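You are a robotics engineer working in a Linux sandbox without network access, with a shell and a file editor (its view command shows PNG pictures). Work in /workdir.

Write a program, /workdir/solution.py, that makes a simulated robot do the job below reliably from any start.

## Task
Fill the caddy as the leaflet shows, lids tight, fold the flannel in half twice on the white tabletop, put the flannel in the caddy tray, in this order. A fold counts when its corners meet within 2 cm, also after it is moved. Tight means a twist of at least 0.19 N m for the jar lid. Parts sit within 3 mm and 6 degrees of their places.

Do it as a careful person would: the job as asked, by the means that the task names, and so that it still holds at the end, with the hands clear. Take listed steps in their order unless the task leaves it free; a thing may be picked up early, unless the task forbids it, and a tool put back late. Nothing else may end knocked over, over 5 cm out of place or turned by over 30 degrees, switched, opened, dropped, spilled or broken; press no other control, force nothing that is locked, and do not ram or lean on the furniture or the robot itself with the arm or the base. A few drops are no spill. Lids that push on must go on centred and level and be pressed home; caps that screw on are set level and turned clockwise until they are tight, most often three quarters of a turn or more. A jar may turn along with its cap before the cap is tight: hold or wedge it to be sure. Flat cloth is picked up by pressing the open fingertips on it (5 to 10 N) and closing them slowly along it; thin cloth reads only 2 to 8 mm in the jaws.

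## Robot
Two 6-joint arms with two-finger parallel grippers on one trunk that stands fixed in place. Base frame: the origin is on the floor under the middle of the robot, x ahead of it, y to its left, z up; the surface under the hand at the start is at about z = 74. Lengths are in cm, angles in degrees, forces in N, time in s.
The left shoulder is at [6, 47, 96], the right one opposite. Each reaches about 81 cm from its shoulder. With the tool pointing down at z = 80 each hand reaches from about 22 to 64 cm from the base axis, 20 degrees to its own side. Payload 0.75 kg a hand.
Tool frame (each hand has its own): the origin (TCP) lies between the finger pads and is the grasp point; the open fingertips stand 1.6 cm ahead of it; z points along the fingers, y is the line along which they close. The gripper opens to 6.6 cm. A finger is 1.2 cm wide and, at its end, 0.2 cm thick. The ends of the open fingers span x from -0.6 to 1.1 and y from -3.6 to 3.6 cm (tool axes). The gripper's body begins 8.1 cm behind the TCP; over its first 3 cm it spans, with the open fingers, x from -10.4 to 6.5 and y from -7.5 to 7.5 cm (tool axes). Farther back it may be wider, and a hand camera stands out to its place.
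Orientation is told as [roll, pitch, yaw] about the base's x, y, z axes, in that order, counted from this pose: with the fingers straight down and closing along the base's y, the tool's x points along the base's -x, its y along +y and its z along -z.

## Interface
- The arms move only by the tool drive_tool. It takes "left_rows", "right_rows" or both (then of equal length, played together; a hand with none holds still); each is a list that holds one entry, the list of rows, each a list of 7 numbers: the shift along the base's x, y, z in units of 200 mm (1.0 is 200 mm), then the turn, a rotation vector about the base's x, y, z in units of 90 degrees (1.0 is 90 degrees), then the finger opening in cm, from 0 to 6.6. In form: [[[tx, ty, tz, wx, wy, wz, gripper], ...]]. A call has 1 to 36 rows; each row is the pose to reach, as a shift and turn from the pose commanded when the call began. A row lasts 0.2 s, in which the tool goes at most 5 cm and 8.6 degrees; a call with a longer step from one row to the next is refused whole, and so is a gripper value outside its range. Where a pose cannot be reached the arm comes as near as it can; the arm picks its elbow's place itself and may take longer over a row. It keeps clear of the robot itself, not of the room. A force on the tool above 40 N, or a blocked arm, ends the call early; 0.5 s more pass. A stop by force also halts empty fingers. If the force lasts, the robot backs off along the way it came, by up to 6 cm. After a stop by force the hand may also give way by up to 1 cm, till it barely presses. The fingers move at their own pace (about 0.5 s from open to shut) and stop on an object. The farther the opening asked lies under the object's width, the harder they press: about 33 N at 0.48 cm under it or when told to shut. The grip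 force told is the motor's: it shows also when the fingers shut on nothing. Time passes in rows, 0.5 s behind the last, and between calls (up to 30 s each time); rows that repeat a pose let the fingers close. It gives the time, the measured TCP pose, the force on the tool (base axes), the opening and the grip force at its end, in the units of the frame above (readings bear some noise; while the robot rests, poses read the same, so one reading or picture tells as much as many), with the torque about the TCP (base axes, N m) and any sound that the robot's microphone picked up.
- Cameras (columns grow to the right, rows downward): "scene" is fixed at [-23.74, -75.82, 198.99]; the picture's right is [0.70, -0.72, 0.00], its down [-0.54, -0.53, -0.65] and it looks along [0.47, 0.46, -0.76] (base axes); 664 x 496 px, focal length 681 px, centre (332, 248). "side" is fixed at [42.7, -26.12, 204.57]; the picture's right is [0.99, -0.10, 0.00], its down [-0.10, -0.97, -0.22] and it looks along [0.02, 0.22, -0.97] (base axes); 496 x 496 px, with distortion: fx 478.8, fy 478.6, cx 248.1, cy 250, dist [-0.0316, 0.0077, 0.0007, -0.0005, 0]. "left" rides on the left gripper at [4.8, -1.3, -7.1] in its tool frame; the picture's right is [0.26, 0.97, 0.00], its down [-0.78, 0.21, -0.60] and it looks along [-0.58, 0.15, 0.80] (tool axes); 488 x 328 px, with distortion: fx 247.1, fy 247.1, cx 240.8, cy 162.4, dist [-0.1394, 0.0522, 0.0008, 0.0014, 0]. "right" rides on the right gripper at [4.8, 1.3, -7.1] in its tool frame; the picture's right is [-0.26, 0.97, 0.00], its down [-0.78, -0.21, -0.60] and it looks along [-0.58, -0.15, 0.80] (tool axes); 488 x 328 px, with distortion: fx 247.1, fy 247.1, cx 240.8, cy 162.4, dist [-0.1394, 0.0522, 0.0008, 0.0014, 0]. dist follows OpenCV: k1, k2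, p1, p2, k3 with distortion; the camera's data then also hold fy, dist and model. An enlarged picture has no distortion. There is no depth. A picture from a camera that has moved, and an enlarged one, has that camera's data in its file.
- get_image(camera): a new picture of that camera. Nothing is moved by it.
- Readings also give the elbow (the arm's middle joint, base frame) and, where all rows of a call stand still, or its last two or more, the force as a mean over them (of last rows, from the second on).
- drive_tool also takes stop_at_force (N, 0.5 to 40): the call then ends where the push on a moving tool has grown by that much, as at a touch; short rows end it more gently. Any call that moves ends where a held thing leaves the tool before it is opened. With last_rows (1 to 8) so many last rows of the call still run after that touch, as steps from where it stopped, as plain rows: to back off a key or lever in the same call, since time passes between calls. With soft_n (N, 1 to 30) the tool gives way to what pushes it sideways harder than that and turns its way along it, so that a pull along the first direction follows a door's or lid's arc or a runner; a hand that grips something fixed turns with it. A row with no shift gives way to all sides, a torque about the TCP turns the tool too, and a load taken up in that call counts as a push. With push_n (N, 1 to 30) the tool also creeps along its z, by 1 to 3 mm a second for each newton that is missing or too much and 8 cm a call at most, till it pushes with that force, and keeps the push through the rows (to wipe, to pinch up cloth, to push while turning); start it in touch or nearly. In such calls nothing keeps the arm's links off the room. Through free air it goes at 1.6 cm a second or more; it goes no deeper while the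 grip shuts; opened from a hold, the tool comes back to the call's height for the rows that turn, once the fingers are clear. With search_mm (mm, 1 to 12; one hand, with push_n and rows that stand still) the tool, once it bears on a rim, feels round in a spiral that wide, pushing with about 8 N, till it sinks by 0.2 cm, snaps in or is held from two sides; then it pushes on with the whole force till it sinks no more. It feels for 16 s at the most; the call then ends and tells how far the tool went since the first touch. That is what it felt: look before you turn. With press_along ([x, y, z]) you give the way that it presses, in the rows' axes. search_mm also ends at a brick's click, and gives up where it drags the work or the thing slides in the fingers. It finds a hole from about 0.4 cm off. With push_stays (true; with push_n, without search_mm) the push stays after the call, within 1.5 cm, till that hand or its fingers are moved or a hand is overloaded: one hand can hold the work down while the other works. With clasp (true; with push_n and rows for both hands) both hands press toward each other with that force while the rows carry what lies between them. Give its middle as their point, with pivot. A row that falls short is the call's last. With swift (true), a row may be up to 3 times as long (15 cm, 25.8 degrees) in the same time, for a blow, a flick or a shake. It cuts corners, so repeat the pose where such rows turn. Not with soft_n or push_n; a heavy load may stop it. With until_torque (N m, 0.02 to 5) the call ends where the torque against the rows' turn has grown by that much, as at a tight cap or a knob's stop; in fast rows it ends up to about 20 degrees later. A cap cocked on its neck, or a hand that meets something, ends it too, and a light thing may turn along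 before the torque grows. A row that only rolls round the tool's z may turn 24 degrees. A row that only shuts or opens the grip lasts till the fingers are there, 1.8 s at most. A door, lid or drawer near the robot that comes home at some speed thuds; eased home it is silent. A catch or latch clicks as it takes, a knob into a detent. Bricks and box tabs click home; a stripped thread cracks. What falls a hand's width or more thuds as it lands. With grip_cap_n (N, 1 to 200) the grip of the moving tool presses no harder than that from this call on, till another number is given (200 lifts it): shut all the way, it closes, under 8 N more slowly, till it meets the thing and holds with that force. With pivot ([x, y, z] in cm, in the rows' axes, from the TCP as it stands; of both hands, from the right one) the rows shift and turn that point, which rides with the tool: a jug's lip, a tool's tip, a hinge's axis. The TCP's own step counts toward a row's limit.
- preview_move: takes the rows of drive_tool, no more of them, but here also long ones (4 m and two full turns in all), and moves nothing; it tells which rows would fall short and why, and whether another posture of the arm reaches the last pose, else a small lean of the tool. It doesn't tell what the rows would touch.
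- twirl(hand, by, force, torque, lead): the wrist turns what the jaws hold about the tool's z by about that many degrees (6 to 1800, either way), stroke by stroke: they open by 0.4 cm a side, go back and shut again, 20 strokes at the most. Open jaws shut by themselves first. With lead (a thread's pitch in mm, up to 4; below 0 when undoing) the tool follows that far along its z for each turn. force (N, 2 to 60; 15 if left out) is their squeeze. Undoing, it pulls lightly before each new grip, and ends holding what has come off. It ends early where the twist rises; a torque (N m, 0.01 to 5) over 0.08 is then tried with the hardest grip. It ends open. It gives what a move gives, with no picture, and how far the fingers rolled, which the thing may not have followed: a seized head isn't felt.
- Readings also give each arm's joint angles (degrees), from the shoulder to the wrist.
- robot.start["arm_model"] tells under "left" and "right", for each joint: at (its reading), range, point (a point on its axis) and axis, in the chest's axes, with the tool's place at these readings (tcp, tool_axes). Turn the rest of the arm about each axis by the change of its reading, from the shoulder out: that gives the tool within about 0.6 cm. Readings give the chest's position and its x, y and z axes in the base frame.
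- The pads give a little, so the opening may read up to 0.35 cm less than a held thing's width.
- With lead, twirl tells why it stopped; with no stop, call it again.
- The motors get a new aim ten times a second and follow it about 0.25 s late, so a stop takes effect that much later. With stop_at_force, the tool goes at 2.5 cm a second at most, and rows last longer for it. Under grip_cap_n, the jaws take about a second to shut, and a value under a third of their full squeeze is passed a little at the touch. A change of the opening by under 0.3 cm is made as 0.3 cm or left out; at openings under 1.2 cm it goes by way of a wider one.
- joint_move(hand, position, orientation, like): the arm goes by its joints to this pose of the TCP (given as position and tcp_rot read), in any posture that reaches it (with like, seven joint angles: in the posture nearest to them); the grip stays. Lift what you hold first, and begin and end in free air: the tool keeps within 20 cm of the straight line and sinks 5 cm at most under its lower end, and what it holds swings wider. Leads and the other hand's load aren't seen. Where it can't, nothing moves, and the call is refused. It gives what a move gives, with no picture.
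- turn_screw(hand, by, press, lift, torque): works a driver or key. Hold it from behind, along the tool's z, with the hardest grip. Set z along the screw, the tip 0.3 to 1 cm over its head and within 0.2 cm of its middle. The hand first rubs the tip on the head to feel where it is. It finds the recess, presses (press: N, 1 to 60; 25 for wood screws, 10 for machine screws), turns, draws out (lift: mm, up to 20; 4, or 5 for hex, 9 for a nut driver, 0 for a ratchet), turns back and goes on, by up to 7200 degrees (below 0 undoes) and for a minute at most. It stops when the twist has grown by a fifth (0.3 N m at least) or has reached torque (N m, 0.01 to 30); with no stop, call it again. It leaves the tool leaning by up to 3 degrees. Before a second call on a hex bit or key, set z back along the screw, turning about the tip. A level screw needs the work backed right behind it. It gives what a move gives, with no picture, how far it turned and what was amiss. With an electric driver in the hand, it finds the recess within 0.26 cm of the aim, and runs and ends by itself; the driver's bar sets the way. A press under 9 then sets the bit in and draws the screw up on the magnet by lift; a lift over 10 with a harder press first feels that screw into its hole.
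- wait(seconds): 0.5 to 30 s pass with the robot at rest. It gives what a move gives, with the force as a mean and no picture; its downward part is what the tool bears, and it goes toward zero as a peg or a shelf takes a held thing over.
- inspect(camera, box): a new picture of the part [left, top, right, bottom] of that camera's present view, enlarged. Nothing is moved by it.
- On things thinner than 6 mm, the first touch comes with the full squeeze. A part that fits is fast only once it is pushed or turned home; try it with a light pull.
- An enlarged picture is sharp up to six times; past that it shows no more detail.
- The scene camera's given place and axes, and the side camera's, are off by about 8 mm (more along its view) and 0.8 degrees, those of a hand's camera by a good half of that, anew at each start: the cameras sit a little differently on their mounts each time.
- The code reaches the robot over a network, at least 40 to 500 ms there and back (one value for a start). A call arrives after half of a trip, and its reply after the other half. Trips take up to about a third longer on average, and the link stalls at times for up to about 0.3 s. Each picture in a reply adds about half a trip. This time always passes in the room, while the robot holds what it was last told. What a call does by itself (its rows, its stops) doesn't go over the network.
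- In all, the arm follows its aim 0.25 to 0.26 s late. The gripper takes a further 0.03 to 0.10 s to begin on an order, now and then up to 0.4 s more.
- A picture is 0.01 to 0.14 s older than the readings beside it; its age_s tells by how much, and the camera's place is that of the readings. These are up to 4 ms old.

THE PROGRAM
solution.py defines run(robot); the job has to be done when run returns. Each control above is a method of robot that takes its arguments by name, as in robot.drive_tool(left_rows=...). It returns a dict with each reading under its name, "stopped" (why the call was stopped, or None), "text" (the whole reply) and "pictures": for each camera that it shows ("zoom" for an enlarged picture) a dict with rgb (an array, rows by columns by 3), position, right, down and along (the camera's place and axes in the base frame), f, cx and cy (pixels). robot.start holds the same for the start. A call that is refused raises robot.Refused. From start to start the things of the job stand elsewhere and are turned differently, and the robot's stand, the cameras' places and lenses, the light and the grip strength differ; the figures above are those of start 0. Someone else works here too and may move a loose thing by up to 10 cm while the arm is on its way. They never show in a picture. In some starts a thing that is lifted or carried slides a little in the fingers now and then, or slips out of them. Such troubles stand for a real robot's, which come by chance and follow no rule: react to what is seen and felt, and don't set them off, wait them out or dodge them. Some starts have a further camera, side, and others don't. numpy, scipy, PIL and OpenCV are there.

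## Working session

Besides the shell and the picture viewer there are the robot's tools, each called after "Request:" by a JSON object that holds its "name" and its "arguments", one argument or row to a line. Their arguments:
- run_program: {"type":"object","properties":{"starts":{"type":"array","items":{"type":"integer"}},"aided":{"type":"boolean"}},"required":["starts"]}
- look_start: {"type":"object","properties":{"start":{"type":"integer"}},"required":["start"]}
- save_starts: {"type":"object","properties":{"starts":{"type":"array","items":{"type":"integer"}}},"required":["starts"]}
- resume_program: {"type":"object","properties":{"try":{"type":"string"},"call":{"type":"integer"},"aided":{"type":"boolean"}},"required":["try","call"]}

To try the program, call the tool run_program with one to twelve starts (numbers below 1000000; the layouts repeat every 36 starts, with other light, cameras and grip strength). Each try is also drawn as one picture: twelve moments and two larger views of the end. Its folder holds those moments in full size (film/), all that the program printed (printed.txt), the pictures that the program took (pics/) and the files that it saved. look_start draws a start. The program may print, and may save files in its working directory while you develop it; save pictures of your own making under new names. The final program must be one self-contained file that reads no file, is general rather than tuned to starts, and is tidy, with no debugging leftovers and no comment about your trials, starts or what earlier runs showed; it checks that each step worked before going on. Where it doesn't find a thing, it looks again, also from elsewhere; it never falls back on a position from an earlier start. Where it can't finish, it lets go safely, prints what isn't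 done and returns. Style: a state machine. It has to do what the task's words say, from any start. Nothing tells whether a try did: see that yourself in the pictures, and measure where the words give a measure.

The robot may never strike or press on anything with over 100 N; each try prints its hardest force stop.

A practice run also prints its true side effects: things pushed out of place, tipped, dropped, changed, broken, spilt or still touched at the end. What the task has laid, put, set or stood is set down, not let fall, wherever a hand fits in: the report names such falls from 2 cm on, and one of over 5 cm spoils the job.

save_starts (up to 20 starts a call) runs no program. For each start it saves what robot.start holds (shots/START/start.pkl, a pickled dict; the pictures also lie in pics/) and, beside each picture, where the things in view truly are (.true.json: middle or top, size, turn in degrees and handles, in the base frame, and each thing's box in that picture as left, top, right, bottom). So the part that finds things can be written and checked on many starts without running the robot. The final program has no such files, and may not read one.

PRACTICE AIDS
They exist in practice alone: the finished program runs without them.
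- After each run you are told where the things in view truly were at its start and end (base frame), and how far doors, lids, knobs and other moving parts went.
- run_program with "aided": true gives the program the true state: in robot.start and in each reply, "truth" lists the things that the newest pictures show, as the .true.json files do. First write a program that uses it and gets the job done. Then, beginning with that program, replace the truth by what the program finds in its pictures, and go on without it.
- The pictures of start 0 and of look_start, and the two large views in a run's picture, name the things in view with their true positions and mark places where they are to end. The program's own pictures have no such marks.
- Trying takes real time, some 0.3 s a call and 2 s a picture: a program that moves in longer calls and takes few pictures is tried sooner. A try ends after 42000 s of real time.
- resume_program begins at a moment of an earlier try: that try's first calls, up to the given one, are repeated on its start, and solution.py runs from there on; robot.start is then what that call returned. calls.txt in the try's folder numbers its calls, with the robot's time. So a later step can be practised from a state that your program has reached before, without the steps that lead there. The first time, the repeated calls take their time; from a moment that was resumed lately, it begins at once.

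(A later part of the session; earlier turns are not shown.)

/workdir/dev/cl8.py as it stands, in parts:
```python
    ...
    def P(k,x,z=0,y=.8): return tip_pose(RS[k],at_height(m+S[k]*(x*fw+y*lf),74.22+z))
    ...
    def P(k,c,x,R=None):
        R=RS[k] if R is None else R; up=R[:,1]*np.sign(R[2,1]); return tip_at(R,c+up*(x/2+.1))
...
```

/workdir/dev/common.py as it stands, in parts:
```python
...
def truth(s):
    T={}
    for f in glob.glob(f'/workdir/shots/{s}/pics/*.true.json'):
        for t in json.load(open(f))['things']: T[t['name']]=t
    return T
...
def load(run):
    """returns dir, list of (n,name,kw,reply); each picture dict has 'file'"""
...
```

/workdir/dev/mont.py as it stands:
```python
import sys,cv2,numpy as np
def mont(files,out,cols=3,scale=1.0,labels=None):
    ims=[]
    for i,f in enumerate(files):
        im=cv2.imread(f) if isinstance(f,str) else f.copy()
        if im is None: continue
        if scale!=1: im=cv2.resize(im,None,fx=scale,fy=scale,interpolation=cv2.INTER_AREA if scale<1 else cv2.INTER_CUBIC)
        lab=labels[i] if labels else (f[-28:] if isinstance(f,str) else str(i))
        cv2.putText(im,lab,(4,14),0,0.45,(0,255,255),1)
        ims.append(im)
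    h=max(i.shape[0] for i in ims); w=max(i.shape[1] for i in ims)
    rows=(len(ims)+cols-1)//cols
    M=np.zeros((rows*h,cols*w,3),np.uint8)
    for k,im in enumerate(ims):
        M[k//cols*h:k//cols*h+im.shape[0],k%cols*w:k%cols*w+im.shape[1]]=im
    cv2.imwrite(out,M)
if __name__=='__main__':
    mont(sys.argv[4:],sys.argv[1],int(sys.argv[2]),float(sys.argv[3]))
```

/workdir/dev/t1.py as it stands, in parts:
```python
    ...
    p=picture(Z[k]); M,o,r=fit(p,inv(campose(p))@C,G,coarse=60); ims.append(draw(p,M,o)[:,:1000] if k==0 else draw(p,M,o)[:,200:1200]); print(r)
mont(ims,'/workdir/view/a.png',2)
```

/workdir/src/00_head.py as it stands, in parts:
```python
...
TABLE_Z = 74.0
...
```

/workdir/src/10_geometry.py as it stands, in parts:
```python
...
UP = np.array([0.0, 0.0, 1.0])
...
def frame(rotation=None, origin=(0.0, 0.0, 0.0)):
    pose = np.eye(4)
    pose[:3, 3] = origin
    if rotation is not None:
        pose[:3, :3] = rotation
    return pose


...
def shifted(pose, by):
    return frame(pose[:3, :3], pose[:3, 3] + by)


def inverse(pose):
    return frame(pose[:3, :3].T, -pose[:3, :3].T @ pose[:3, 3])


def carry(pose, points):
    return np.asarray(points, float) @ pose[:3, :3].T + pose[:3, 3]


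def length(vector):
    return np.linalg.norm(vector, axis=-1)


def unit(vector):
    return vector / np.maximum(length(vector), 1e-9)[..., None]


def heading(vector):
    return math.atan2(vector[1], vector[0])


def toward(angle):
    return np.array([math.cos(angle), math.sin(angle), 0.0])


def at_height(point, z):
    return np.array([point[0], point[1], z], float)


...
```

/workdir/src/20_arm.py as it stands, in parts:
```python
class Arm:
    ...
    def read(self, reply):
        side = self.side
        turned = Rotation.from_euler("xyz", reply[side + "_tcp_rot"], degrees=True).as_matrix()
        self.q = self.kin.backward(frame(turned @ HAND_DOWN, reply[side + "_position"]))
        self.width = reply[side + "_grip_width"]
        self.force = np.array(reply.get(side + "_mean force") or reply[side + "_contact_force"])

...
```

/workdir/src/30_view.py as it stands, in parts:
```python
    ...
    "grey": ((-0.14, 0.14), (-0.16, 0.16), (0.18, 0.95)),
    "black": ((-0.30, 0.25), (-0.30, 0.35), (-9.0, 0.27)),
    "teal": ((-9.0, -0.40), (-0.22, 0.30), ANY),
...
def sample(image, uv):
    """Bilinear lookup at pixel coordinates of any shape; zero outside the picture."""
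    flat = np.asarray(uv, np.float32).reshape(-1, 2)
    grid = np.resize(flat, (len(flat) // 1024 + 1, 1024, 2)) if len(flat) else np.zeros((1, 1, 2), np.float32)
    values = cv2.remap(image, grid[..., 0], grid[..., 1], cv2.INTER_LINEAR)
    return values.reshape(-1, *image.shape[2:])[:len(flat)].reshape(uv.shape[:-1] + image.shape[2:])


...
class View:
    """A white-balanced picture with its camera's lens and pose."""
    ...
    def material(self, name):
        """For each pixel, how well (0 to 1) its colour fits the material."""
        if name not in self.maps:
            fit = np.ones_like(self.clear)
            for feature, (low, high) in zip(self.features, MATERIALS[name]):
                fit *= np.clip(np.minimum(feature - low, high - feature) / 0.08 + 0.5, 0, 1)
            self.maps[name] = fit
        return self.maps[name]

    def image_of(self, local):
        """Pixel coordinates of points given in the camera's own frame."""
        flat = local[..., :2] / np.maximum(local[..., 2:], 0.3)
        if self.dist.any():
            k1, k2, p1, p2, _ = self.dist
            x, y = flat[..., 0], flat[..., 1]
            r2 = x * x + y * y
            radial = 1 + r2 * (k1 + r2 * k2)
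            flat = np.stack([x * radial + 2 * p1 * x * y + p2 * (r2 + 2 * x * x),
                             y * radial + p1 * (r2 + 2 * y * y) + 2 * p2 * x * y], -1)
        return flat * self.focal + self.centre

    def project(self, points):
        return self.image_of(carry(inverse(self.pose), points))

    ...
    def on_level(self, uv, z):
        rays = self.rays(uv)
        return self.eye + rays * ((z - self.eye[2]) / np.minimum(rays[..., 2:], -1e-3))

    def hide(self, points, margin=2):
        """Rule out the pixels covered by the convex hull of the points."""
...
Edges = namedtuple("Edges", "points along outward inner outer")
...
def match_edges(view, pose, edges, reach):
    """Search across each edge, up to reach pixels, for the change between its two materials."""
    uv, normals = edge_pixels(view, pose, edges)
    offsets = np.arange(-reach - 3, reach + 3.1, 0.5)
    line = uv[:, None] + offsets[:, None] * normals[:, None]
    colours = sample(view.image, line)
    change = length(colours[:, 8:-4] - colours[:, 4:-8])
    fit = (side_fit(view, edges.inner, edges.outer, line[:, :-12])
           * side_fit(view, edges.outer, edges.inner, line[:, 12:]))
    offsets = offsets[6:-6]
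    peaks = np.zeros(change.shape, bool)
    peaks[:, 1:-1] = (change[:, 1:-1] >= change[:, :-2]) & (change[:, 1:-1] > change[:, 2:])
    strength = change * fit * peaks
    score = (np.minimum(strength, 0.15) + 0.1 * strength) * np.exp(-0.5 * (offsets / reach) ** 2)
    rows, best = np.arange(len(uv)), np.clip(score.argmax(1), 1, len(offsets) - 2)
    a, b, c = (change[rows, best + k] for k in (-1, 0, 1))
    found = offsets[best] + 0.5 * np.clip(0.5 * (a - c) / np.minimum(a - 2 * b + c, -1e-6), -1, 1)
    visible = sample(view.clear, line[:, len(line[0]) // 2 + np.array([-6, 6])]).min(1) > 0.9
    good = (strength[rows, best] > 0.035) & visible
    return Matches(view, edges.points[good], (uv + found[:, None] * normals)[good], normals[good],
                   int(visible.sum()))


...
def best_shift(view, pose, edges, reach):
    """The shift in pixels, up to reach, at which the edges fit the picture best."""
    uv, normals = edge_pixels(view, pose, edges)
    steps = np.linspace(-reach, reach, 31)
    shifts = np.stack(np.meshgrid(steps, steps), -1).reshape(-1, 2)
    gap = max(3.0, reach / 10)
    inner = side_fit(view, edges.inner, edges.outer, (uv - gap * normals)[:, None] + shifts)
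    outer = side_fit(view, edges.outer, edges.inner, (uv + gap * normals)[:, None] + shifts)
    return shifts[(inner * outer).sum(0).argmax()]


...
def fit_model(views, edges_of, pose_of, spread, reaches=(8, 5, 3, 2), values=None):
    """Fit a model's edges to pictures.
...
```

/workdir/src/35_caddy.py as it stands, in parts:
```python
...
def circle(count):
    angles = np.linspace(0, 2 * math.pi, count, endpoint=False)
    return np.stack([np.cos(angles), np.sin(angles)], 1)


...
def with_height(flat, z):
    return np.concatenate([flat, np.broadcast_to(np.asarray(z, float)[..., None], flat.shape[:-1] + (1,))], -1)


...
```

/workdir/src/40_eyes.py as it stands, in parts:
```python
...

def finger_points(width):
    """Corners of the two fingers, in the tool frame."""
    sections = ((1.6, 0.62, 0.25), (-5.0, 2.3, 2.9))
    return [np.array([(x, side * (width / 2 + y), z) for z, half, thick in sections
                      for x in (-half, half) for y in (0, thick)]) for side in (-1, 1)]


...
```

View /workdir/shots/0/pics/000_scene.png

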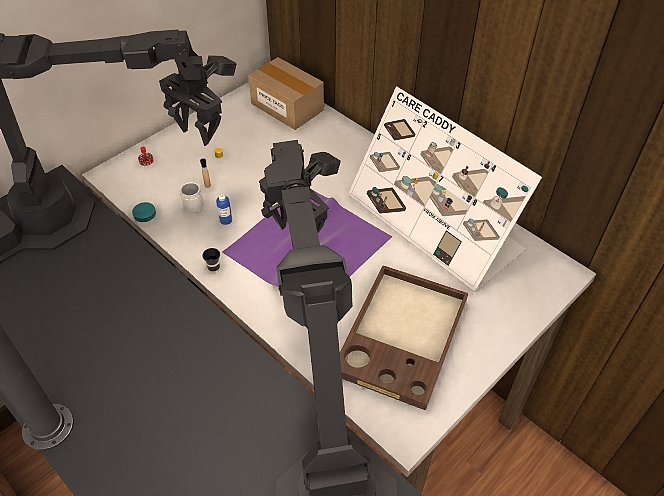

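```bash
cd /workdir && cat > dev/lay.py <<'EOF'
import sys; sys.path.insert(0,'dev'); import common, numpy as np
N=['soaking jar','ring sieve','jar lid','silver wash bottle','bottle cap','eye loupe','ring brush']
for s in range(36):
    T=common.truth(s); P={n:np.array(T[n]['centre'][:2]) for n in N if n in T}
    d=min((np.linalg.norm(P[a]-P[b]),a.split()[-1],b.split()[-1]) for a in P for b in P if a<b)
    c=T.get('caddy'); f=np.array(T['flannel']['own_corners'])[:,:2].mean(0)
    print(s,' '.join('%s(%d,%d)'%(n.split()[-1][:3],*P[n].round()) for n in P),'| min %.1f'%d[0],'| cad',np.round(c['centre'][:2]),round(c['yaw']),'fl',f.round())
EOF
python3 dev/lay.py; python3 -c "
import json
for t in json.load(open('/workdir/shots/0/pics/000_scene.true.json'))['things']: print({k:v for k,v in t.items() if k not in ('box',)})
" | cut -c1-420
```

```text
0 jar(37,34) sie(38,57) lid(26,41) bot(39,25) cap(53,45) lou(28,15) bru(44,37) | min 7.5 | cad [ 44. -29.] -68 fl [48.  4.]
1 jar(26,8) sie(52,47) lid(42,35) bot(37,20) cap(28,23) lou(29,30) bru(50,30) | min 6.8 | cad [ 44. -30.] -100 fl [48.  4.]
2 jar(29,22) sie(52,45) lid(54,37) bot(39,38) cap(45,23) lou(32,42) bru(40,32) | min 6.1 | cad [ 49. -27.] -7 fl [46.  6.]
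3 jar(48,29) sie(60,41) lid(47,53) bot(27,12) cap(41,41) lou(35,34) bru(30,42) | min 8.8 | cad [ 42. -29.] -23 fl [50.  5.]
4 jar(51,52) sie(41,32) lid(58,27) bot(32,-9) cap(48,21) lou(28,37) bru(34,33) | min 6.9 | cad [ 45. -30.] -108 fl [48.  4.]
5 jar(38,34) sie(23,14) lid(53,48) bot(47,30) cap(38,46) lou(32,26) bru(22,41) | min 10.1 | cad [ 43. -23.] -103 fl [43.  9.]
6 jar(28,-2) sie(37,32) lid(35,47) bot(31,27) cap(46,27) lou(58,35) bru(28,37) | min 8.3 | cad [ 42. -29.] -158 fl [50.  6.]
7 jar(57,28) sie(40,46) lid(43,29) bot(48,54) cap(31,28) lou(36,22) bru(29,35) | min 7.0 | cad [ 45. -29.] -8 fl [50.  5.]
8 jar(27,20) sie(46,44) lid(45,26) bot(35,32) cap(29,11) lou(42,53) bru(36,43) | min 8.4 | cad [ 41. -26.] -78 fl [48.  4.]
9 jar(34,51) sie(27,32) lid(34,22) bot(51,29) cap(27,21) lou(51,36) bru(47,46) | min 6.6 | cad [ 43. -30.] 68 fl [48.  4.]
10 jar(33,37) sie(41,34) lid(49,44) bot(55,28) cap(29,26) lou(36,24) bru(40,41) | min 6.2 | cad [ 39. -30.] -14 fl [48.  4.]
11 jar(55,42) sie(34,21) lid(52,25) bot(39,35) cap(29,0) lou(32,51) bru(48,41) | min 7.8 | cad [ 45. -30.] -87 fl [48.  4.]
12 jar(27,5) sie(59,26) lid(37,52) bot(49,34) cap(40,37) lou(32,26) bru(27,40) | min 9.6 | cad [ 37. -28.] 7 fl [48.  4.]
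13 jar(28,7) sie(31,43) lid(32,51) bot(33,37) cap(48,38) lou(44,30) bru(31,31) | min 6.1 | cad [ 46. -26.] 95 fl [50.  5.]
14 jar(23,32) sie(40,34) lid(26,46) bot(35,41) cap(22,11) lou(47,49) bru(41,44) | min 7.1 | cad [ 40. -24.] 174 fl [42. 12.]
15 jar(53,27) sie(29,30) lid(36,49) bot(31,-2) cap(43,26) lou(49,49) bru(50,44) | min 5.0 | cad [ 41. -27.] 94 fl [48.  4.]
16 jar(38,27) sie(44,44) lid(29,30) bot(29,23) cap(34,53) lou(49,34) bru(34,38) | min 6.9 | cad [ 51. -32.] -94 fl [48.  4.]
17 jar(61,40) sie(56,23) lid(30,22) bot(36,49) cap(32,36) lou(43,36) bru(37,38) | min 5.9 | cad [ 46. -31.] -77 fl [51.  4.]
18 jar(38,36) sie(51,37) lid(28,46) bot(57,30) cap(35,51) lou(29,10) bru(38,46) | min 6.6 | cad [ 44. -30.] -67 fl [50.  4.]
19 jar(46,29) sie(43,37) lid(33,42) bot(38,23) cap(28,24) lou(47,55) bru(50,47) | min 7.7 | cad [ 43. -27.] 72 fl [47.  7.]
20 jar(22,-1) sie(49,49) lid(25,30) bot(37,53) cap(22,8) lou(44,36) bru(32,48) | min 7.5 | cad [ 38. -33.] -70 fl [44.  8.]
21 jar(32,22) sie(27,7) lid(35,39) bot(39,30) cap(48,29) lou(57,28) bru(44,36) | min 7.3 | cad [ 40. -30.] 15 fl [48.  4.]
22 jar(36,55) sie(34,31) lid(34,44) bot(24,21) cap(33,37) lou(53,38) bru(39,38) | min 5.8 | cad [ 40. -27.] 110 fl [45. 10.]
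23 jar(29,3) sie(39,31) lid(34,47) bot(56,54) cap(39,40) lou(42,48) bru(27,41) | min 8.2 | cad [ 40. -25.] -88 fl [48.  4.]
24 jar(53,39) sie(40,40) lid(24,48) bot(35,30) cap(24,10) lou(27,28) bru(45,46) | min 7.2 | cad [ 41. -18.] -94 fl [43.  9.]
25 jar(31,26) sie(39,28) lid(51,38) bot(24,36) cap(23,-10) lou(23,19) bru(23,40) | min 4.8 | cad [ 42. -32.] -66 fl [43.  4.]
26 jar(28,0) sie(30,24) lid(38,47) bot(52,24) cap(58,38) lou(34,36) bru(50,37) | min 8.5 | cad [ 47. -30.] -90 fl [50.  4.]
27 jar(25,25) sie(32,47) lid(30,39) bot(52,37) cap(43,30) lou(23,-2) bru(37,35) | min 7.5 | cad [ 35. -31.] 180 fl [43.  4.]
28 jar(44,40) sie(41,52) lid(33,38) bot(42,24) cap(29,15) lou(28,22) bru(45,30) | min 6.2 | cad [ 46. -28.] -111 fl [47.  5.]
29 jar(55,46) sie(38,35) lid(31,27) bot(30,54) cap(38,21) lou(48,24) bru(44,32) | min 6.6 | cad [ 39. -26.] -85 fl [48.  4.]
30 jar(36,25) sie(46,22) lid(40,38) bot(29,4) cap(32,-10) lou(31,52) bru(46,44) | min 8.6 | cad [ 48. -29.] -111 fl [48.  4.]
31 jar(56,42) sie(30,-1) lid(28,40) bot(32,33) cap(27,25) lou(47,27) bru(34,42) | min 5.8 | cad [ 42. -26.] 78 fl [48.  4.]
32 jar(35,26) sie(28,19) lid(31,53) bot(52,24) cap(30,8) lou(36,35) bru(30,41) | min 8.1 | cad [ 39. -28.] 10 fl [48.  4.]
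33 jar(33,28) sie(33,40) lid(54,42) bot(49,54) cap(50,23) lou(44,34) bru(26,32) | min 7.6 | cad [ 47. -31.] 70 fl [47.  6.]
34 jar(46,53) sie(52,31) lid(34,24) bot(40,33) cap(26,34) lou(32,42) bru(51,38) | min 7.6 | cad [ 38. -30.] 176 fl [47.  6.]
35 jar(28,5) sie(35,45) lid(53,44) bot(43,38) cap(40,22) lou(52,31) bru(35,32) | min 10.5 | cad [ 44. -25.] -101 fl [48.  4.]
{'name': 'caddy', 'centre': [44.4, -29.0, 75.5], 'size': [20.4, 29.6, 3.0], 'yaw': -68.0, 'tilt': 0, 'foot_top_z': [74.0, 77.0]}
{'name': 'soaking jar', 'centre': [36.8, 34.5, 76.8], 'size': [5.2, 5.2, 5.6], 'yaw': 49.0, 'tilt': 0, 'foot_top_z': [74.0, 79.6]}
{'name': 'ring sieve', 'centre': [37.9, 56.6, 76.3], 'size': [3.7, 3.9, 4.7], 'yaw': -4.0, 'tilt': 0, 'foot_top_z': [74.0, 78.7]}
{'name': 'silver wash bottle', 'centre': [39.3, 24.6, 78.5], 'size': [3.2, 3.2, 9.0], 'yaw': 122.0, 'tilt': 0, 'foot_top_z': [74.0, 83.0]}
{'name': 'eye loupe', 'centre': [27.8, 15.1, 76.2], 'size': [4.1, 4.1, 4.4], 'yaw': 4.0, 'tilt': 0, 'foot_top_z': [74.0, 78.4]}
{'name': 'ring brush', 'centre': [43.7, 37.4, 78.5], 'size': [1.6, 1.6, 9.1], 'yaw': -106.0, 'tilt': 0, 'foot_top_z': [74.0, 83.1]}
{'name': 'jar lid', 'centre': [26.2, 40.6, 74.7], 'size': [5.6, 5.7, 1.5], 'yaw': 100.0, 'tilt': 0, 'foot_top_z': [74.0, 75.5]}
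{'name': 'bottle cap', 'centre': [53.2, 44.6, 75.0], 'size': [2.2, 2.2, 1.9], 'yaw': -69.0, 'tilt': 0, 'foot_top_z': [74.0, 75.9]}
{'name': 'flannel', 'centre': [48.2, 4.5, 74.2], 'corners': [[64.5, -8.3, 74.1], [61.6, 20.2, 74.1], [31.9, 17.2, 74.1], [34.9, -11.2, 74.3]], 'top_z': 75.8, 'own_corners': [[31.9, 17.2, 74.1], [34.9, -11.2, 74.3], [64.5, -8.3, 74.1], [61.6, 20.2, 74.1]], 'lies_open': 0.96}
{'name': 'white tabletop', 'top': [56.2, 7.5, 74.0], 'size': [113.0, 66.0], 'yaw': -90.0}
{'name': 'caddy tray', 'top': [48.7, -27.3, 74.8], 'size': [18.4, 18.4], 'yaw': -68.0}
{'name': 'leaflet', 'centre': [75.6, -12.2, 87.3], 'size': [42.0, 19.3, 26.5], 'yaw': -93.0, 'tilt': 0, 'foot_top_z': [74.0, 100.5]}
```

```bash
cd /workdir && python3 - <<'EOF'
import pickle,glob
for f in ['runs/008_start26/views.pkl','runs/010_start26/views.pkl','runs/011_start16/views.pkl']:
    try:
        import sys; sys.path.insert(0,'dev')
        V=pickle.load(open(f,'rb')); print(f,type(V),len(V)); 
        v=V[0] if isinstance(V,list) else list(V.items())[0]; print(type(v), [type(x) for x in v] if isinstance(v,(tuple,list)) else v)
        if isinstance(V,list): print([x[0] for x in V][:60])
    except Exception as e: print(f,e)
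EOF
cat dev/lib.py; cat dev/exp4.py dev/exp5.py | cut -c1-260; ls view | head -100
```

```text
runs/008_start26/views.pkl <class 'list'> 11
<class 'tuple'> [<class 'str'>, <class 'float'>, <class 'numpy.ndarray'>, <class 'dict'>]
['finger', 'finger', 'finger', 'finger', 'soaking jar', 'ring sieve', 'silver wash bottle', 'eye loupe', 'ring brush', 'jar lid', 'bottle cap']
runs/010_start26/views.pkl <class 'list'> 7
<class 'tuple'> [<class 'str'>, <class 'dict'>, <class 'numpy.ndarray'>, <class 'dict'>]
['soaking jar', 'ring sieve', 'silver wash bottle', 'eye loupe', 'ring brush', 'jar lid', 'bottle cap']
runs/011_start16/views.pkl [Errno 2] No such file or directory: 'runs/011_start16/views.pkl'
import sys,glob; sys.path.insert(0,'/workdir/dev')
for _f in sorted(glob.glob('/workdir/src/*.py')): exec(compile(open(_f).read(),_f,'exec'))
from common import *
from mont import mont
np.set_printoptions(precision=2,suppress=True,linewidth=200)
def run(robot):
    robot=Logged(robot); T=robot.truth; rng=np.random.default_rng(1)
    rig=Rig(robot); eyes=Eyes(rig); calibrate(rig,eyes); dbg(T['caddy'])
    A=rig.right; store=[]
    for h in HOLES:
        p=carry(eyes.caddy,[*HOLES[h][:2],10]); goal=frame(hand_rotation(A.bearing(p)),p)
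        rig.move(A,shifted(goal,4*UP),goal)
        for k in range(5):
            dbg(h,k,A.place-p,np.degrees(turn_of(A.pose[:3,:3]@goal[:3,:3].T))); rig.follow({A:A.line(goal,1.0,least=3)})
        rig.move(A,shifted(goal,-2.5*UP),pace=.6); dbg('down',A.place-p)
    p=carry(eyes.caddy,[0,4.6,9]); rig.move(A,aim_camera(A,hand_rotation(A.bearing(p)),carry(eyes.caddy,[0,2,1]),14))
    park(rig,A); A=rig.left
    p=np.array([40,20,90.]); rig.move(A,frame(hand_rotation(A.bearing(p)),p))
    for g in (6.6,5.2,3.2,1.4): rig.set_grip(A,g,2); store.append(('finger',A.width,A.pose,eyes.look('left')))
    rig.set_grip(A,6.6)
    for n in ('soaking jar','ring sieve','silver wash bottle','eye loupe','ring brush','jar lid','bottle cap'):
        o=np.array(T[n]['centre']); az=A.bearing(o)
        for lean,dist in ((35,27),(0,22)):
            pose=aim_camera(A,hand_rotation(az,math.radians(lean)),o,dist); pose[2,3]=max(pose[2,3],86)
            if not A.reaches(pose): continue
            rig.move(A,shifted(A.pose,2*UP),pose); store.append((n,T[n],A.pose,eyes.look('left',o,T[n]['size'][2]/2+1.8)))
    _pk.dump([(a,b,c,vars(v)) for a,b,c,v in store],open('views.pkl','wb'))
def run(robot):
    robot=Logged(robot); T=robot.truth
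    rig=Rig(robot); eyes=Eyes(rig); calibrate(rig,eyes); dbg(T['caddy'])
    store=[]; park(rig,rig.right); A=rig.left
    for n in ('soaking jar','ring sieve','silver wash bottle','eye loupe','ring brush','jar lid','bottle cap'):
        o=np.array(T[n]['centre']); az=A.bearing(o); best=[]
        for d in range(-120,121,15):
          for lean in (0,15,30,45,55):
            for dist in (25,30,36,44):
              R=hand_rotation(az+math.radians(d),math.radians(lean))
              sight=R@A.mount[:3,:3]@unit(np.array([0,-.15,1.])); pose=frame(R,o-dist*sight-R@A.mount[:3,3])
              q=A.joints_for(pose)
              if pose[2,3]>86 and A.reaches(pose) and abs(q[3])<1.2 and 15<pose[0,3]<58 and pose[1,3]<50 and carry(pose,[0,0,-20])[1]<52: best.append((abs(sight[2])+dist/200,pose))
        best.sort(key=lambda e:e[0])
        pose=best[0][1]; dbg(n,best[0][0],pose[:3,3])
        rig.move(A,shifted(A.pose,4*UP),shifted(pose,4*UP),pose); store.append((n,T[n],A.pose,eyes.look('left',o,T[n]['size'][2]/2+3)))
    _pk.dump([(a,b,c,vars(v)) for a,b,c,v in store],open('views.pkl','wb'))
a.png
b.png
fing.png
m.png
parts.png
```

```bash
cd /workdir && cat dev/mont.py; python3 - <<'EOF'
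import sys; sys.path.insert(0,'dev')
from lib import *
import pickle
V=pickle.load(open('runs/008_start26/views.pkl','rb'))
ims=[]
for n,w,pose,d in V[:4]:
    v=View.__new__(View); v.__dict__.update(d)
    im=(np.clip(v.image,0,1)**.5*255).astype(np.uint8)[:,:,::-1].copy(); im=cv2.resize(im,None,fx=1.5,fy=1.5)
    m=np.ones(v.image.shape[:2],np.float32); v.clear=m
    for f in finger_points(w): v.hide(carry(pose,f),0)
    cs,_=cv2.findContours(cv2.resize((v.clear<.5).astype(np.uint8),None,fx=1.5,fy=1.5),cv2.RETR_LIST,cv2.CHAIN_APPROX_NONE); cv2.drawContours(im,cs,-1,(0,0,255),1)
    ims.append(im); print(w)
cv2.imwrite('view/m.png',np.vstack([np.hstack(ims[:2]),np.hstack(ims[2:])]))
EOF
```

```text
import sys,cv2,numpy as np
def mont(files,out,cols=3,scale=1.0,labels=None):
    ims=[]
    for i,f in enumerate(files):
        im=cv2.imread(f) if isinstance(f,str) else f.copy()
        if im is None: continue
        if scale!=1: im=cv2.resize(im,None,fx=scale,fy=scale,interpolation=cv2.INTER_AREA if scale<1 else cv2.INTER_CUBIC)
        lab=labels[i] if labels else (f[-28:] if isinstance(f,str) else str(i))
        cv2.putText(im,lab,(4,14),0,0.45,(0,255,255),1)
        ims.append(im)
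    h=max(i.shape[0] for i in ims); w=max(i.shape[1] for i in ims)
    rows=(len(ims)+cols-1)//cols
    M=np.zeros((rows*h,cols*w,3),np.uint8)
    for k,im in enumerate(ims):
        M[k//cols*h:k//cols*h+im.shape[0],k%cols*w:k%cols*w+im.shape[1]]=im
    cv2.imwrite(out,M)
if __name__=='__main__':
    mont(sys.argv[4:],sys.argv[1],int(sys.argv[2]),float(sys.argv[3]))
6.61
5.21
3.18
1.4
```

View /workdir/view/m.png

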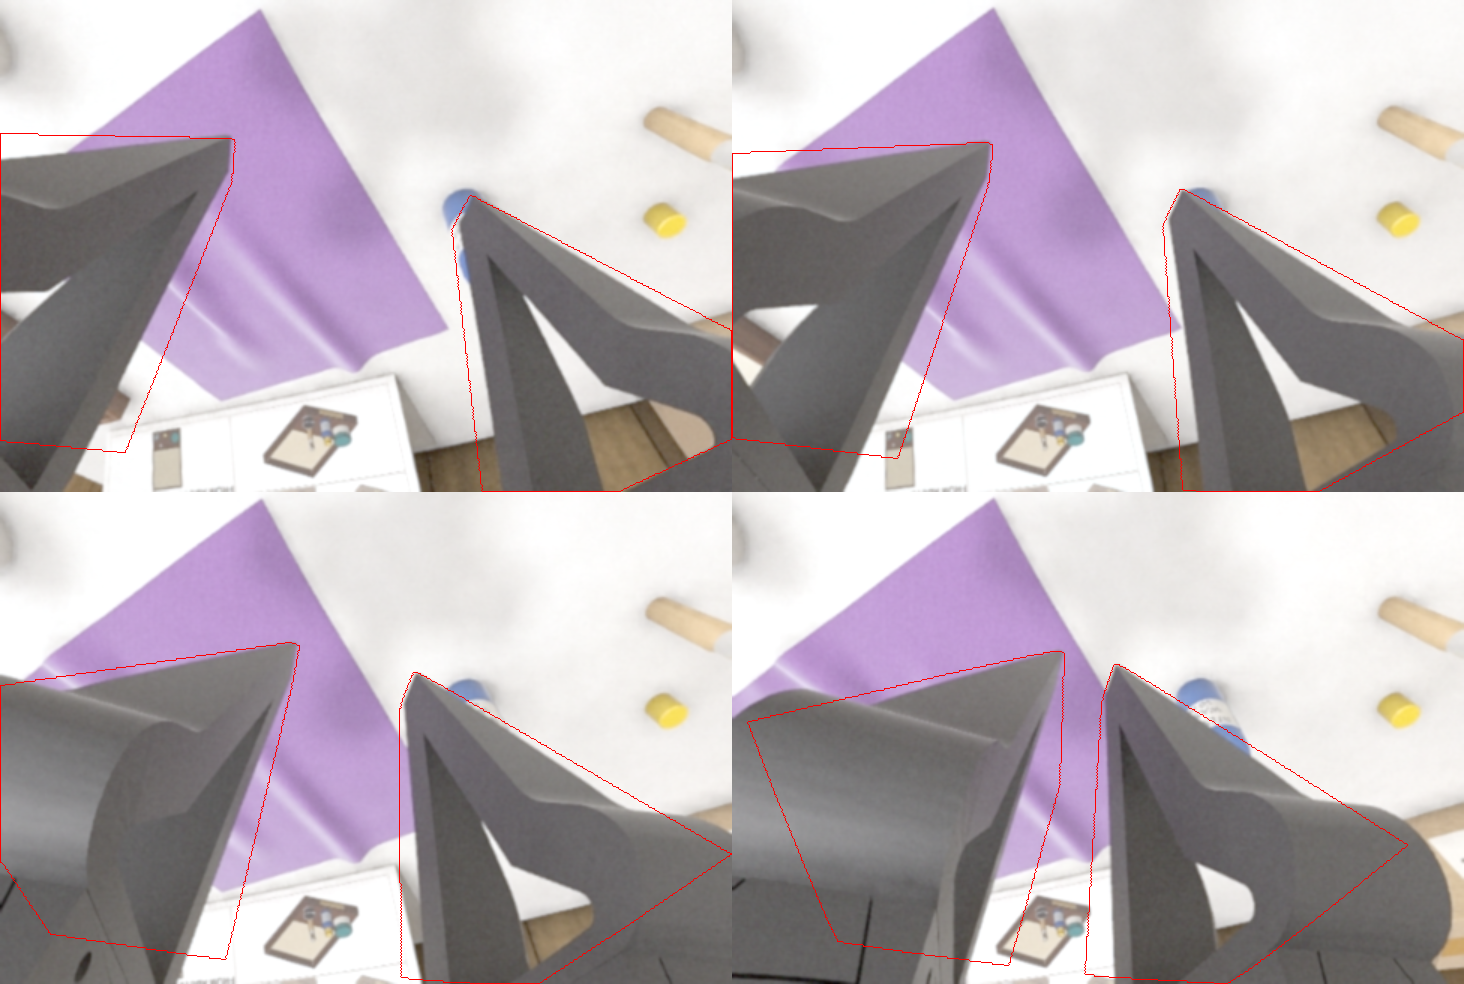

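View /workdir/view/parts.png

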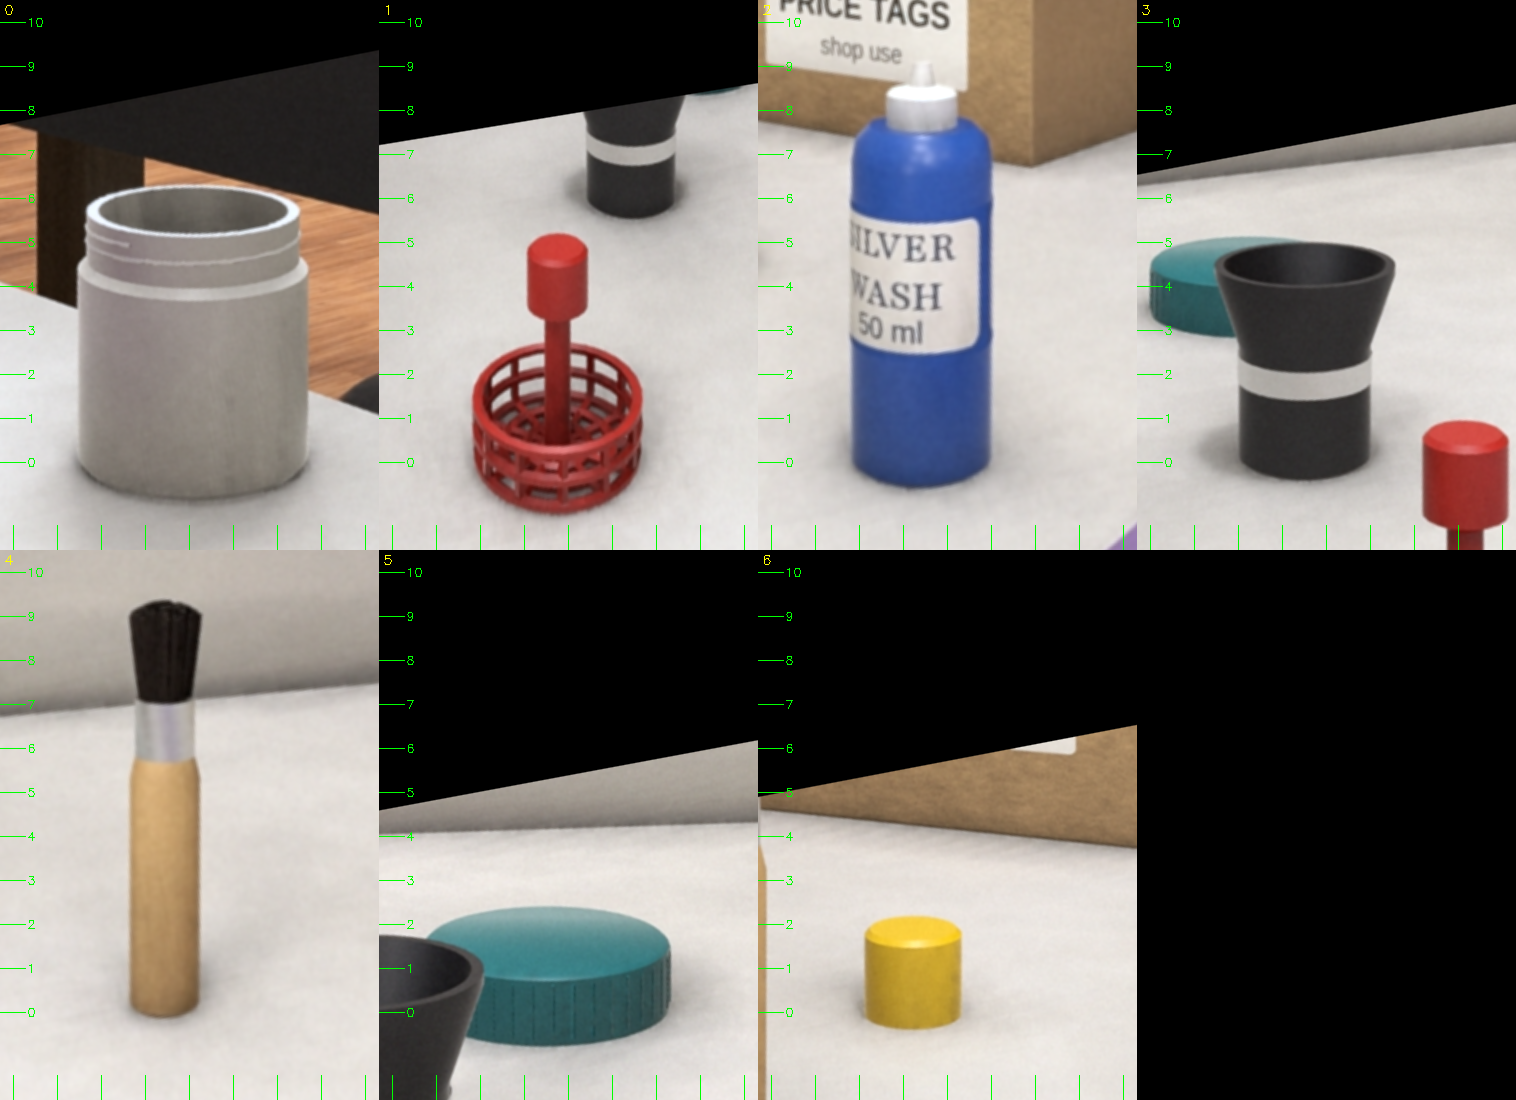

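```bash
cd /workdir && cat > src/37_parts.py <<'EOF'
# ---------------------------------------------------------------- the loose parts

class Part:
    """A round part, described from the middle of its foot upward.

    Each entry of the profile is a radius, a height and the material of the
    surface up to the next entry (None where its look varies). The fingertips
    hold it at the height hold, where the jaws read width.
    """

    def __init__(self, name, colour, hold, width, *profile):
        self.name, self.colour, self.hold, self.width = name, colour, hold, width
        self.radii, self.heights = np.array([entry[:2] for entry in profile], float).T
        self.heights += 1e-3 * np.arange(len(profile))
        self.materials = np.array([entry[2] or "?" for entry in profile[:-1]] + [""])
        self.radius, self.top = self.radii.max(), self.heights.max()
        levels = np.linspace(0, len(profile) - 1, 4 * len(profile) - 3)
        rings = {(round(np.interp(k, range(len(profile)), self.radii), 1),
                  round(2 * np.interp(k, range(len(profile)), self.heights)) / 2) for k in levels}
        self.skin = np.vstack([with_height(circle(round(5 * r) + 4) * r, min(z, self.top)) for r, z in sorted(rings)])

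    def first_hit(self, eye, points):
        """For rays from the eye: where they meet the part (1 is at the point), and what material."""
        rise, way = np.diff(self.heights), (points - eye)[:, None]
        slope = np.diff(self.radii) / rise
        r0, r1 = self.radii[:-1] + slope * (eye[2] - self.heights[:-1]), slope * way[..., 2]
        a, b = (way[..., :2] ** 2).sum(-1) - r1 ** 2, way[..., :2] @ eye[:2] - r0 * r1
        square = b * b - a * (eye[:2] @ eye[:2] - r0 ** 2)
        far = (np.multiply.outer([-1, 1], np.sqrt(np.maximum(square, 0))) - b) / np.where(a == 0, 1e-9, a)
        share = (eye[2] + far * way[..., 2] - self.heights[:-1]) / rise
        far = np.where((square >= 0) & (share >= 0) & (share <= 1), far, np.inf).min(0)
        return far.min(1), self.materials[np.where(np.isfinite(far.min(1)), far.argmin(1), -1)]

    def contours(self, eye):
        """Points, with their tangents, on the profile's circles and on the outlines of its walls."""
        points, along = [], []
        for k, (r, z) in enumerate(zip(self.radii, self.heights)):
            if r > 0.2:
                ring = circle(round(16 * r) + 16)
                points.append(with_height(ring * r, z))
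                along.append(np.cross(UP, with_height(ring, 0.0)))
            if k and abs(z - self.heights[k - 1]) > 0.4:
                slope = (r - self.radii[k - 1]) / (z - self.heights[k - 1])
                cosine = (r + slope * (eye[2] - z)) / max(length(eye[:2]), 1e-6)
                for side in (-1, 1) if abs(cosine) < 1 else ():
                    out = toward(heading(eye) + side * math.acos(cosine))
                    ends = out * self.radii[k - 1:k + 1, None] + UP * self.heights[k - 1:k + 1, None]
                    line = np.linspace(*ends, round(3 * length(ends[1] - ends[0])) + 3)[1:-1]
                    points.append(line)
                    along.append(np.tile(unit(ends[1] - ends[0]), (len(line), 1)))
        return np.vstack(points), np.vstack(along)

    def edges(self, view, pose):
        """The part's edges that this camera can see."""
        eye = carry(inverse(pose), view.eye)
        points, along = self.contours(eye)
        across, distance = unit(np.cross(along, points - eye)), length(points - eye)
        pixel = across * (distance / view.focal[0])[:, None]
        (inner, outer), further = ([self.first_hit(eye, points + side * step * pixel)[1] for side in (-1, 1)]
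                                   for step in (0.2, 1.2))
        keep = (((self.first_hit(eye, points)[0] - 1) * distance > -0.1) & (inner != outer)
                & (inner == further[0]) & (outer == further[1]) & (inner != "?") & (outer != "?"))
        swap = inner == ""
        return Edges(points[keep], along[keep], np.where(swap[:, None], -across, across)[keep],
                     np.where(swap, outer, inner)[keep], np.where(swap, inner, outer)[keep])


JAR = Part("jar", "shade", 2.8, 5.2,
           (0, 0, "grey"), (2.52, 0, "grey"), (2.6, 0.1, "grey"), (2.6, 4.35, "white"), (2.42, 4.6, "grey"),
           (2.42, 5.6, "white"), (2.17, 5.6, "grey"), (2.17, 0.3, "grey"), (0, 0.3, None))
SIEVE = Part("sieve", "red", 3.7, 1.36,
             (0, 0, "red"), (1.85, 0, "red"), (1.93, 1.4, "red"), (1.8, 1.47, "red"), (0.3, 0.3, "red"),
             (0.3, 3.45, "red"), (0.68, 3.45, "red"), (0.68, 4.6, "red"), (0.58, 4.7, "red"), (0, 4.7, None))
LID = Part("lid", "teal", 0.35, 5.6,
           (0, 0, "teal"), (2.8, 0, "teal"), (2.8, 1.4, "teal"), (2.7, 1.5, "teal"), (0, 1.5, None))
BOTTLE = Part("bottle", "blue", 4.6, 3.2,
              (0, 0, "blue"), (1.5, 0, "blue"), (1.6, 0.12, "blue"), (1.6, 2.9, None), (1.6, 5.9, "blue"),
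              (1.6, 6.9, "blue"), (1.48, 7.25, "blue"), (1.15, 7.55, "blue"), (0.8, 7.6, "light"),
              (0.8, 8.3, "light"), (0.3, 8.3, "light"), (0.24, 9.0, "light"), (0, 9.0, None))
CAP = Part("cap", "yellow", 0.45, 2.2,
           (0, 0, "yellow"), (1.1, 0, "yellow"), (1.1, 1.78, "yellow"), (0.98, 1.9, "yellow"), (0, 1.9, None))
LOUPE = Part("loupe", "black", 3.2, 4.1,
             (0, 0, "black"), (1.5, 0, "black"), (1.5, 1.75, None), (1.5, 2.25, "black"), (1.52, 2.4, "black"),
             (2.05, 4.3, "black"), (2.0, 4.4, "black"), (1.85, 4.4, None), (0, 1.0, None))
BRUSH = Part("brush", "beech", 3.4, 1.6,
             (0, 0, "beech"), (0.7, 0, "beech"), (0.8, 0.15, "beech"), (0.8, 5.4, "beech"), (0.68, 5.85, None),
             (0.66, 7.15, "black"), (0.82, 9.0, "black"), (0, 9.1, None))
PARTS = (JAR, SIEVE, LID, BOTTLE, CAP, LOUPE, BRUSH)


def colour_blobs(view, part):
    """Pixel positions of patches that have the part's colour and about its size, the largest first."""
    mask = (view.material(part.colour) * view.clear > 0.5).astype(np.uint8)
    mask = cv2.morphologyEx(mask, cv2.MORPH_CLOSE, np.ones((3, 3), np.uint8))
    _, _, stats, middles = cv2.connectedComponentsWithStats(mask)
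    places = view.on_level(middles[1:], TABLE_Z + part.top / 2)
    areas = stats[1:, cv2.CC_STAT_AREA] * (length(places - view.eye) / view.focal[0]) ** 2
    whole = part.radius * (2 * part.top + math.pi * part.radius)
    return [places[k] for k in np.argsort(-areas) if 0.08 * whole < areas[k] < 2.5 * whole]


def fit_standing(view, part, place, doubt):
    """Fit the upright part near a place that is off by up to doubt cm."""
    pose = frame(None, place)
    reach = view.focal[0] * doubt / length(place + part.top / 2 * UP - view.eye)
    if reach > 8:
        middle = place + part.top / 2 * UP
        shift = best_shift(view, pose, part.edges(view, pose), reach)
        pose = shifted(pose, view.on_level(view.project(middle) + shift, middle[2]) - middle)
    reaches = [r for r in (12, 8, 5) if r < reach / 2] + [4, 3, 2]
    return fit_model([view], part.edges, lambda v: shifted(pose, v), [1.0, 1.0, 0.12], reaches)
EOF
python3 - <<'EOF'
import re
p='/workdir/src/30_view.py'; s=open(p).read()
s=s.replace('''    "black": ((-0.30''','''    "shade": ((-0.14, 0.14), (-0.16, 0.16), (0.20, 9.0)),
    "black": ((-0.30''')
s=s.replace('''            self.maps[name] = fit
''','''            if name == "shade":
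                fit *= np.clip(self.dimness() / 0.1 - 1.0, 0, 1)
            self.maps[name] = fit
''')
s=s.replace('''    def image_of(self, local):''','''    def dimness(self):
        """By what share each pixel is darker than the tabletop around it."""
        span = int(np.clip(7.0 * self.focal[0] / max(self.eye[2] - TABLE_Z, 5.0), 15, 250))
        green = self.image[..., 1]
        return 1 - green / (cv2.morphologyEx(green, cv2.MORPH_CLOSE, np.ones((span, span), np.uint8)) + 1e-3)

    def image_of(self, local):''')
s=s.replace('''    offsets = offsets[6:-6]
''','''    brighter = 1 * (edges.inner == "white") - 1 * (edges.outer == "white")
    fit *= (colours[:, 4:-8, 1] - colours[:, 8:-4, 1]) * brighter[:, None] >= 0
    offsets = offsets[6:-6]
''')
s=s.replace('''    return shifts[(inner * outer).sum(0).argmax()]''','''    step = length(np.subtract(*(sample(view.image, (uv + side * gap * normals)[:, None] + shifts) for side in (-1, 1))))
    return shifts[(inner * outer * np.minimum(step, 0.25)).sum(0).argmax()]''')
open(p,'w').write(s)
p='/workdir/src/40_eyes.py'; s=open(p).read()
s=s.replace('''    sections = ((1.6, 0.62, 0.25), (-5.0, 2.3, 2.9))
    return [np.array([(x, side * (width / 2 + y), z) for z, half, thick in sections
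                      for x in (-half, half) for y in (0, thick)]) for side in (-1, 1)]''','''    return [np.array([(x, side * (width / 2 + y), z) for z, half, thick in FINGER[k:k + 2]
                      for x in (-half, half) for y in (0, thick)])
            for side in (-1, 1) for k in range(len(FINGER) - 1)]''')
s=s.replace('''def finger_points(width):
    """Corners of the two fingers, in the tool frame."""''','''# Sections of a finger from its tip backward: z, half width along x and thickness along y (tool axes).
FINGER = np.array([(1.6, 0.62, 0.25), (-3.2, 1.5, 2.1), (-4.6, 1.8, 3.6), (-6.4, 1.9, 4.2)])


def finger_points(width):
    """Corners of the fingers' convex pieces, in the tool frame."""''')
open(p,'w').write(s)
EOF
cat > dev/tf.py <<'EOF'
import sys; sys.path.insert(0,'dev')
from lib import *
import pickle
V=pickle.load(open('runs/008_start26/views.pkl','rb'))
ims=[]
for n,w,pose,d in V[:4]:
    v=View.__new__(View); v.__dict__.update(d)
    im=(np.clip(v.image,0,1)**.5*255).astype(np.uint8)[:,:,::-1].copy()
    m=np.ones(v.image.shape[:2],np.float32); v.clear=m
    for f in finger_points(w): v.hide(carry(pose,f),0)
    cs,_=cv2.findContours((v.clear<.5).astype(np.uint8),cv2.RETR_LIST,cv2.CHAIN_APPROX_NONE); cv2.drawContours(im,cs,-1,(0,0,255),1)
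    ims.append(im)
cv2.imwrite('view/m.png',np.vstack([np.hstack(ims[:2]),np.hstack(ims[2:])]))
EOF
python3 dev/tf.py
cat > dev/tp.py <<'EOF'
import sys; sys.path.insert(0,'dev')
from lib import *
import pickle
def draw(v,part,pose,im=None,col=(0,0,255),k=1):
    if im is None: im=cv2.resize((np.clip(v.image,0,1.1)**.8/1.08*255).astype(np.uint8)[:,:,::-1].copy(),None,fx=k,fy=k)
    e=part.edges(v,pose)
    for p in v.project(carry(pose,e.points)): cv2.circle(im,tuple(int(round(x)) for x in (p+.5)*k-.5),1,col,-1)
    return im
NAMES=dict(zip(['soaking jar','ring sieve','jar lid','silver wash bottle','bottle cap','eye loupe','ring brush'],PARTS))
if __name__=='__main__':
    ims=[]
    for f in ('runs/008_start26/views.pkl','runs/010_start26/views.pkl'):
        for n,t,pose,d in pickle.load(open(f,'rb')):
            if n=='finger': continue
            v=View.__new__(View); v.__dict__.update(d); v.maps={}; part=NAMES[n]; c=at_height(t['centre'],74)
            B=colour_blobs(v,part); F=[fit_standing(v,part,at_height(b,74),2.5) for b in B[:4]]
            if not F: print(n,'none'); continue
            fit=max(F,key=lambda f:f.support*min(f.count,40)); print(n,len(B),fit.pose[:3,3]-c,round(fit.support,2),fit.count,fit.spread)
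            ims.append(draw(v,part,fit.pose)[:,80:408])
    mont(ims,'view/a.png',5,.9)
EOF
python3 dev/tp.py
```

```text
soaking jar 2 [-0.01  0.15  0.08] 0.88 176 [0.01 0.01 0.03]
ring sieve 1 [-0.15  0.15  0.06] 0.65 41 [0.04 0.02 0.08]
silver wash bottle 1 [-0.24  0.39  0.03] 0.46 48 [0.05 0.02 0.1 ]
eye loupe 1 [-0.36  0.2   0.23] 0.69 42 [0.03 0.01 0.05]
ring brush 1 [-0.39  0.35 -0.05] 0.84 73 [0.04 0.01 0.09]
jar lid 1 [-0.43  0.24  0.17] 0.69 36 [0.02 0.01 0.03]
bottle cap 1 [-0.39  0.48  0.06] 0.51 24 [0.05 0.01 0.1 ]
soaking jar 2 [0.05 0.17 0.17] 0.74 168 [0.07 0.07 0.03]
ring sieve 1 [-0.23  0.22  0.07] 0.93 88 [0.01 0.09 0.06]
silver wash bottle 1 [-0.33  0.5   0.06] 0.6 69 [0.09 0.08 0.04]
eye loupe 3 [-0.26  0.56  0.03] 0.63 43 [0.08 0.14 0.05]
ring brush 2 [-0.44  0.46  0.04] 0.83 73 [0.05 0.14 0.05]
jar lid 1 [ 0.75 -1.35 -0.01] 0.1 7 [0.05 0.39 0.11]
bottle cap 1 [-0.51  0.62  0.05] 0.74 35 [0.2  0.11 0.07]
```

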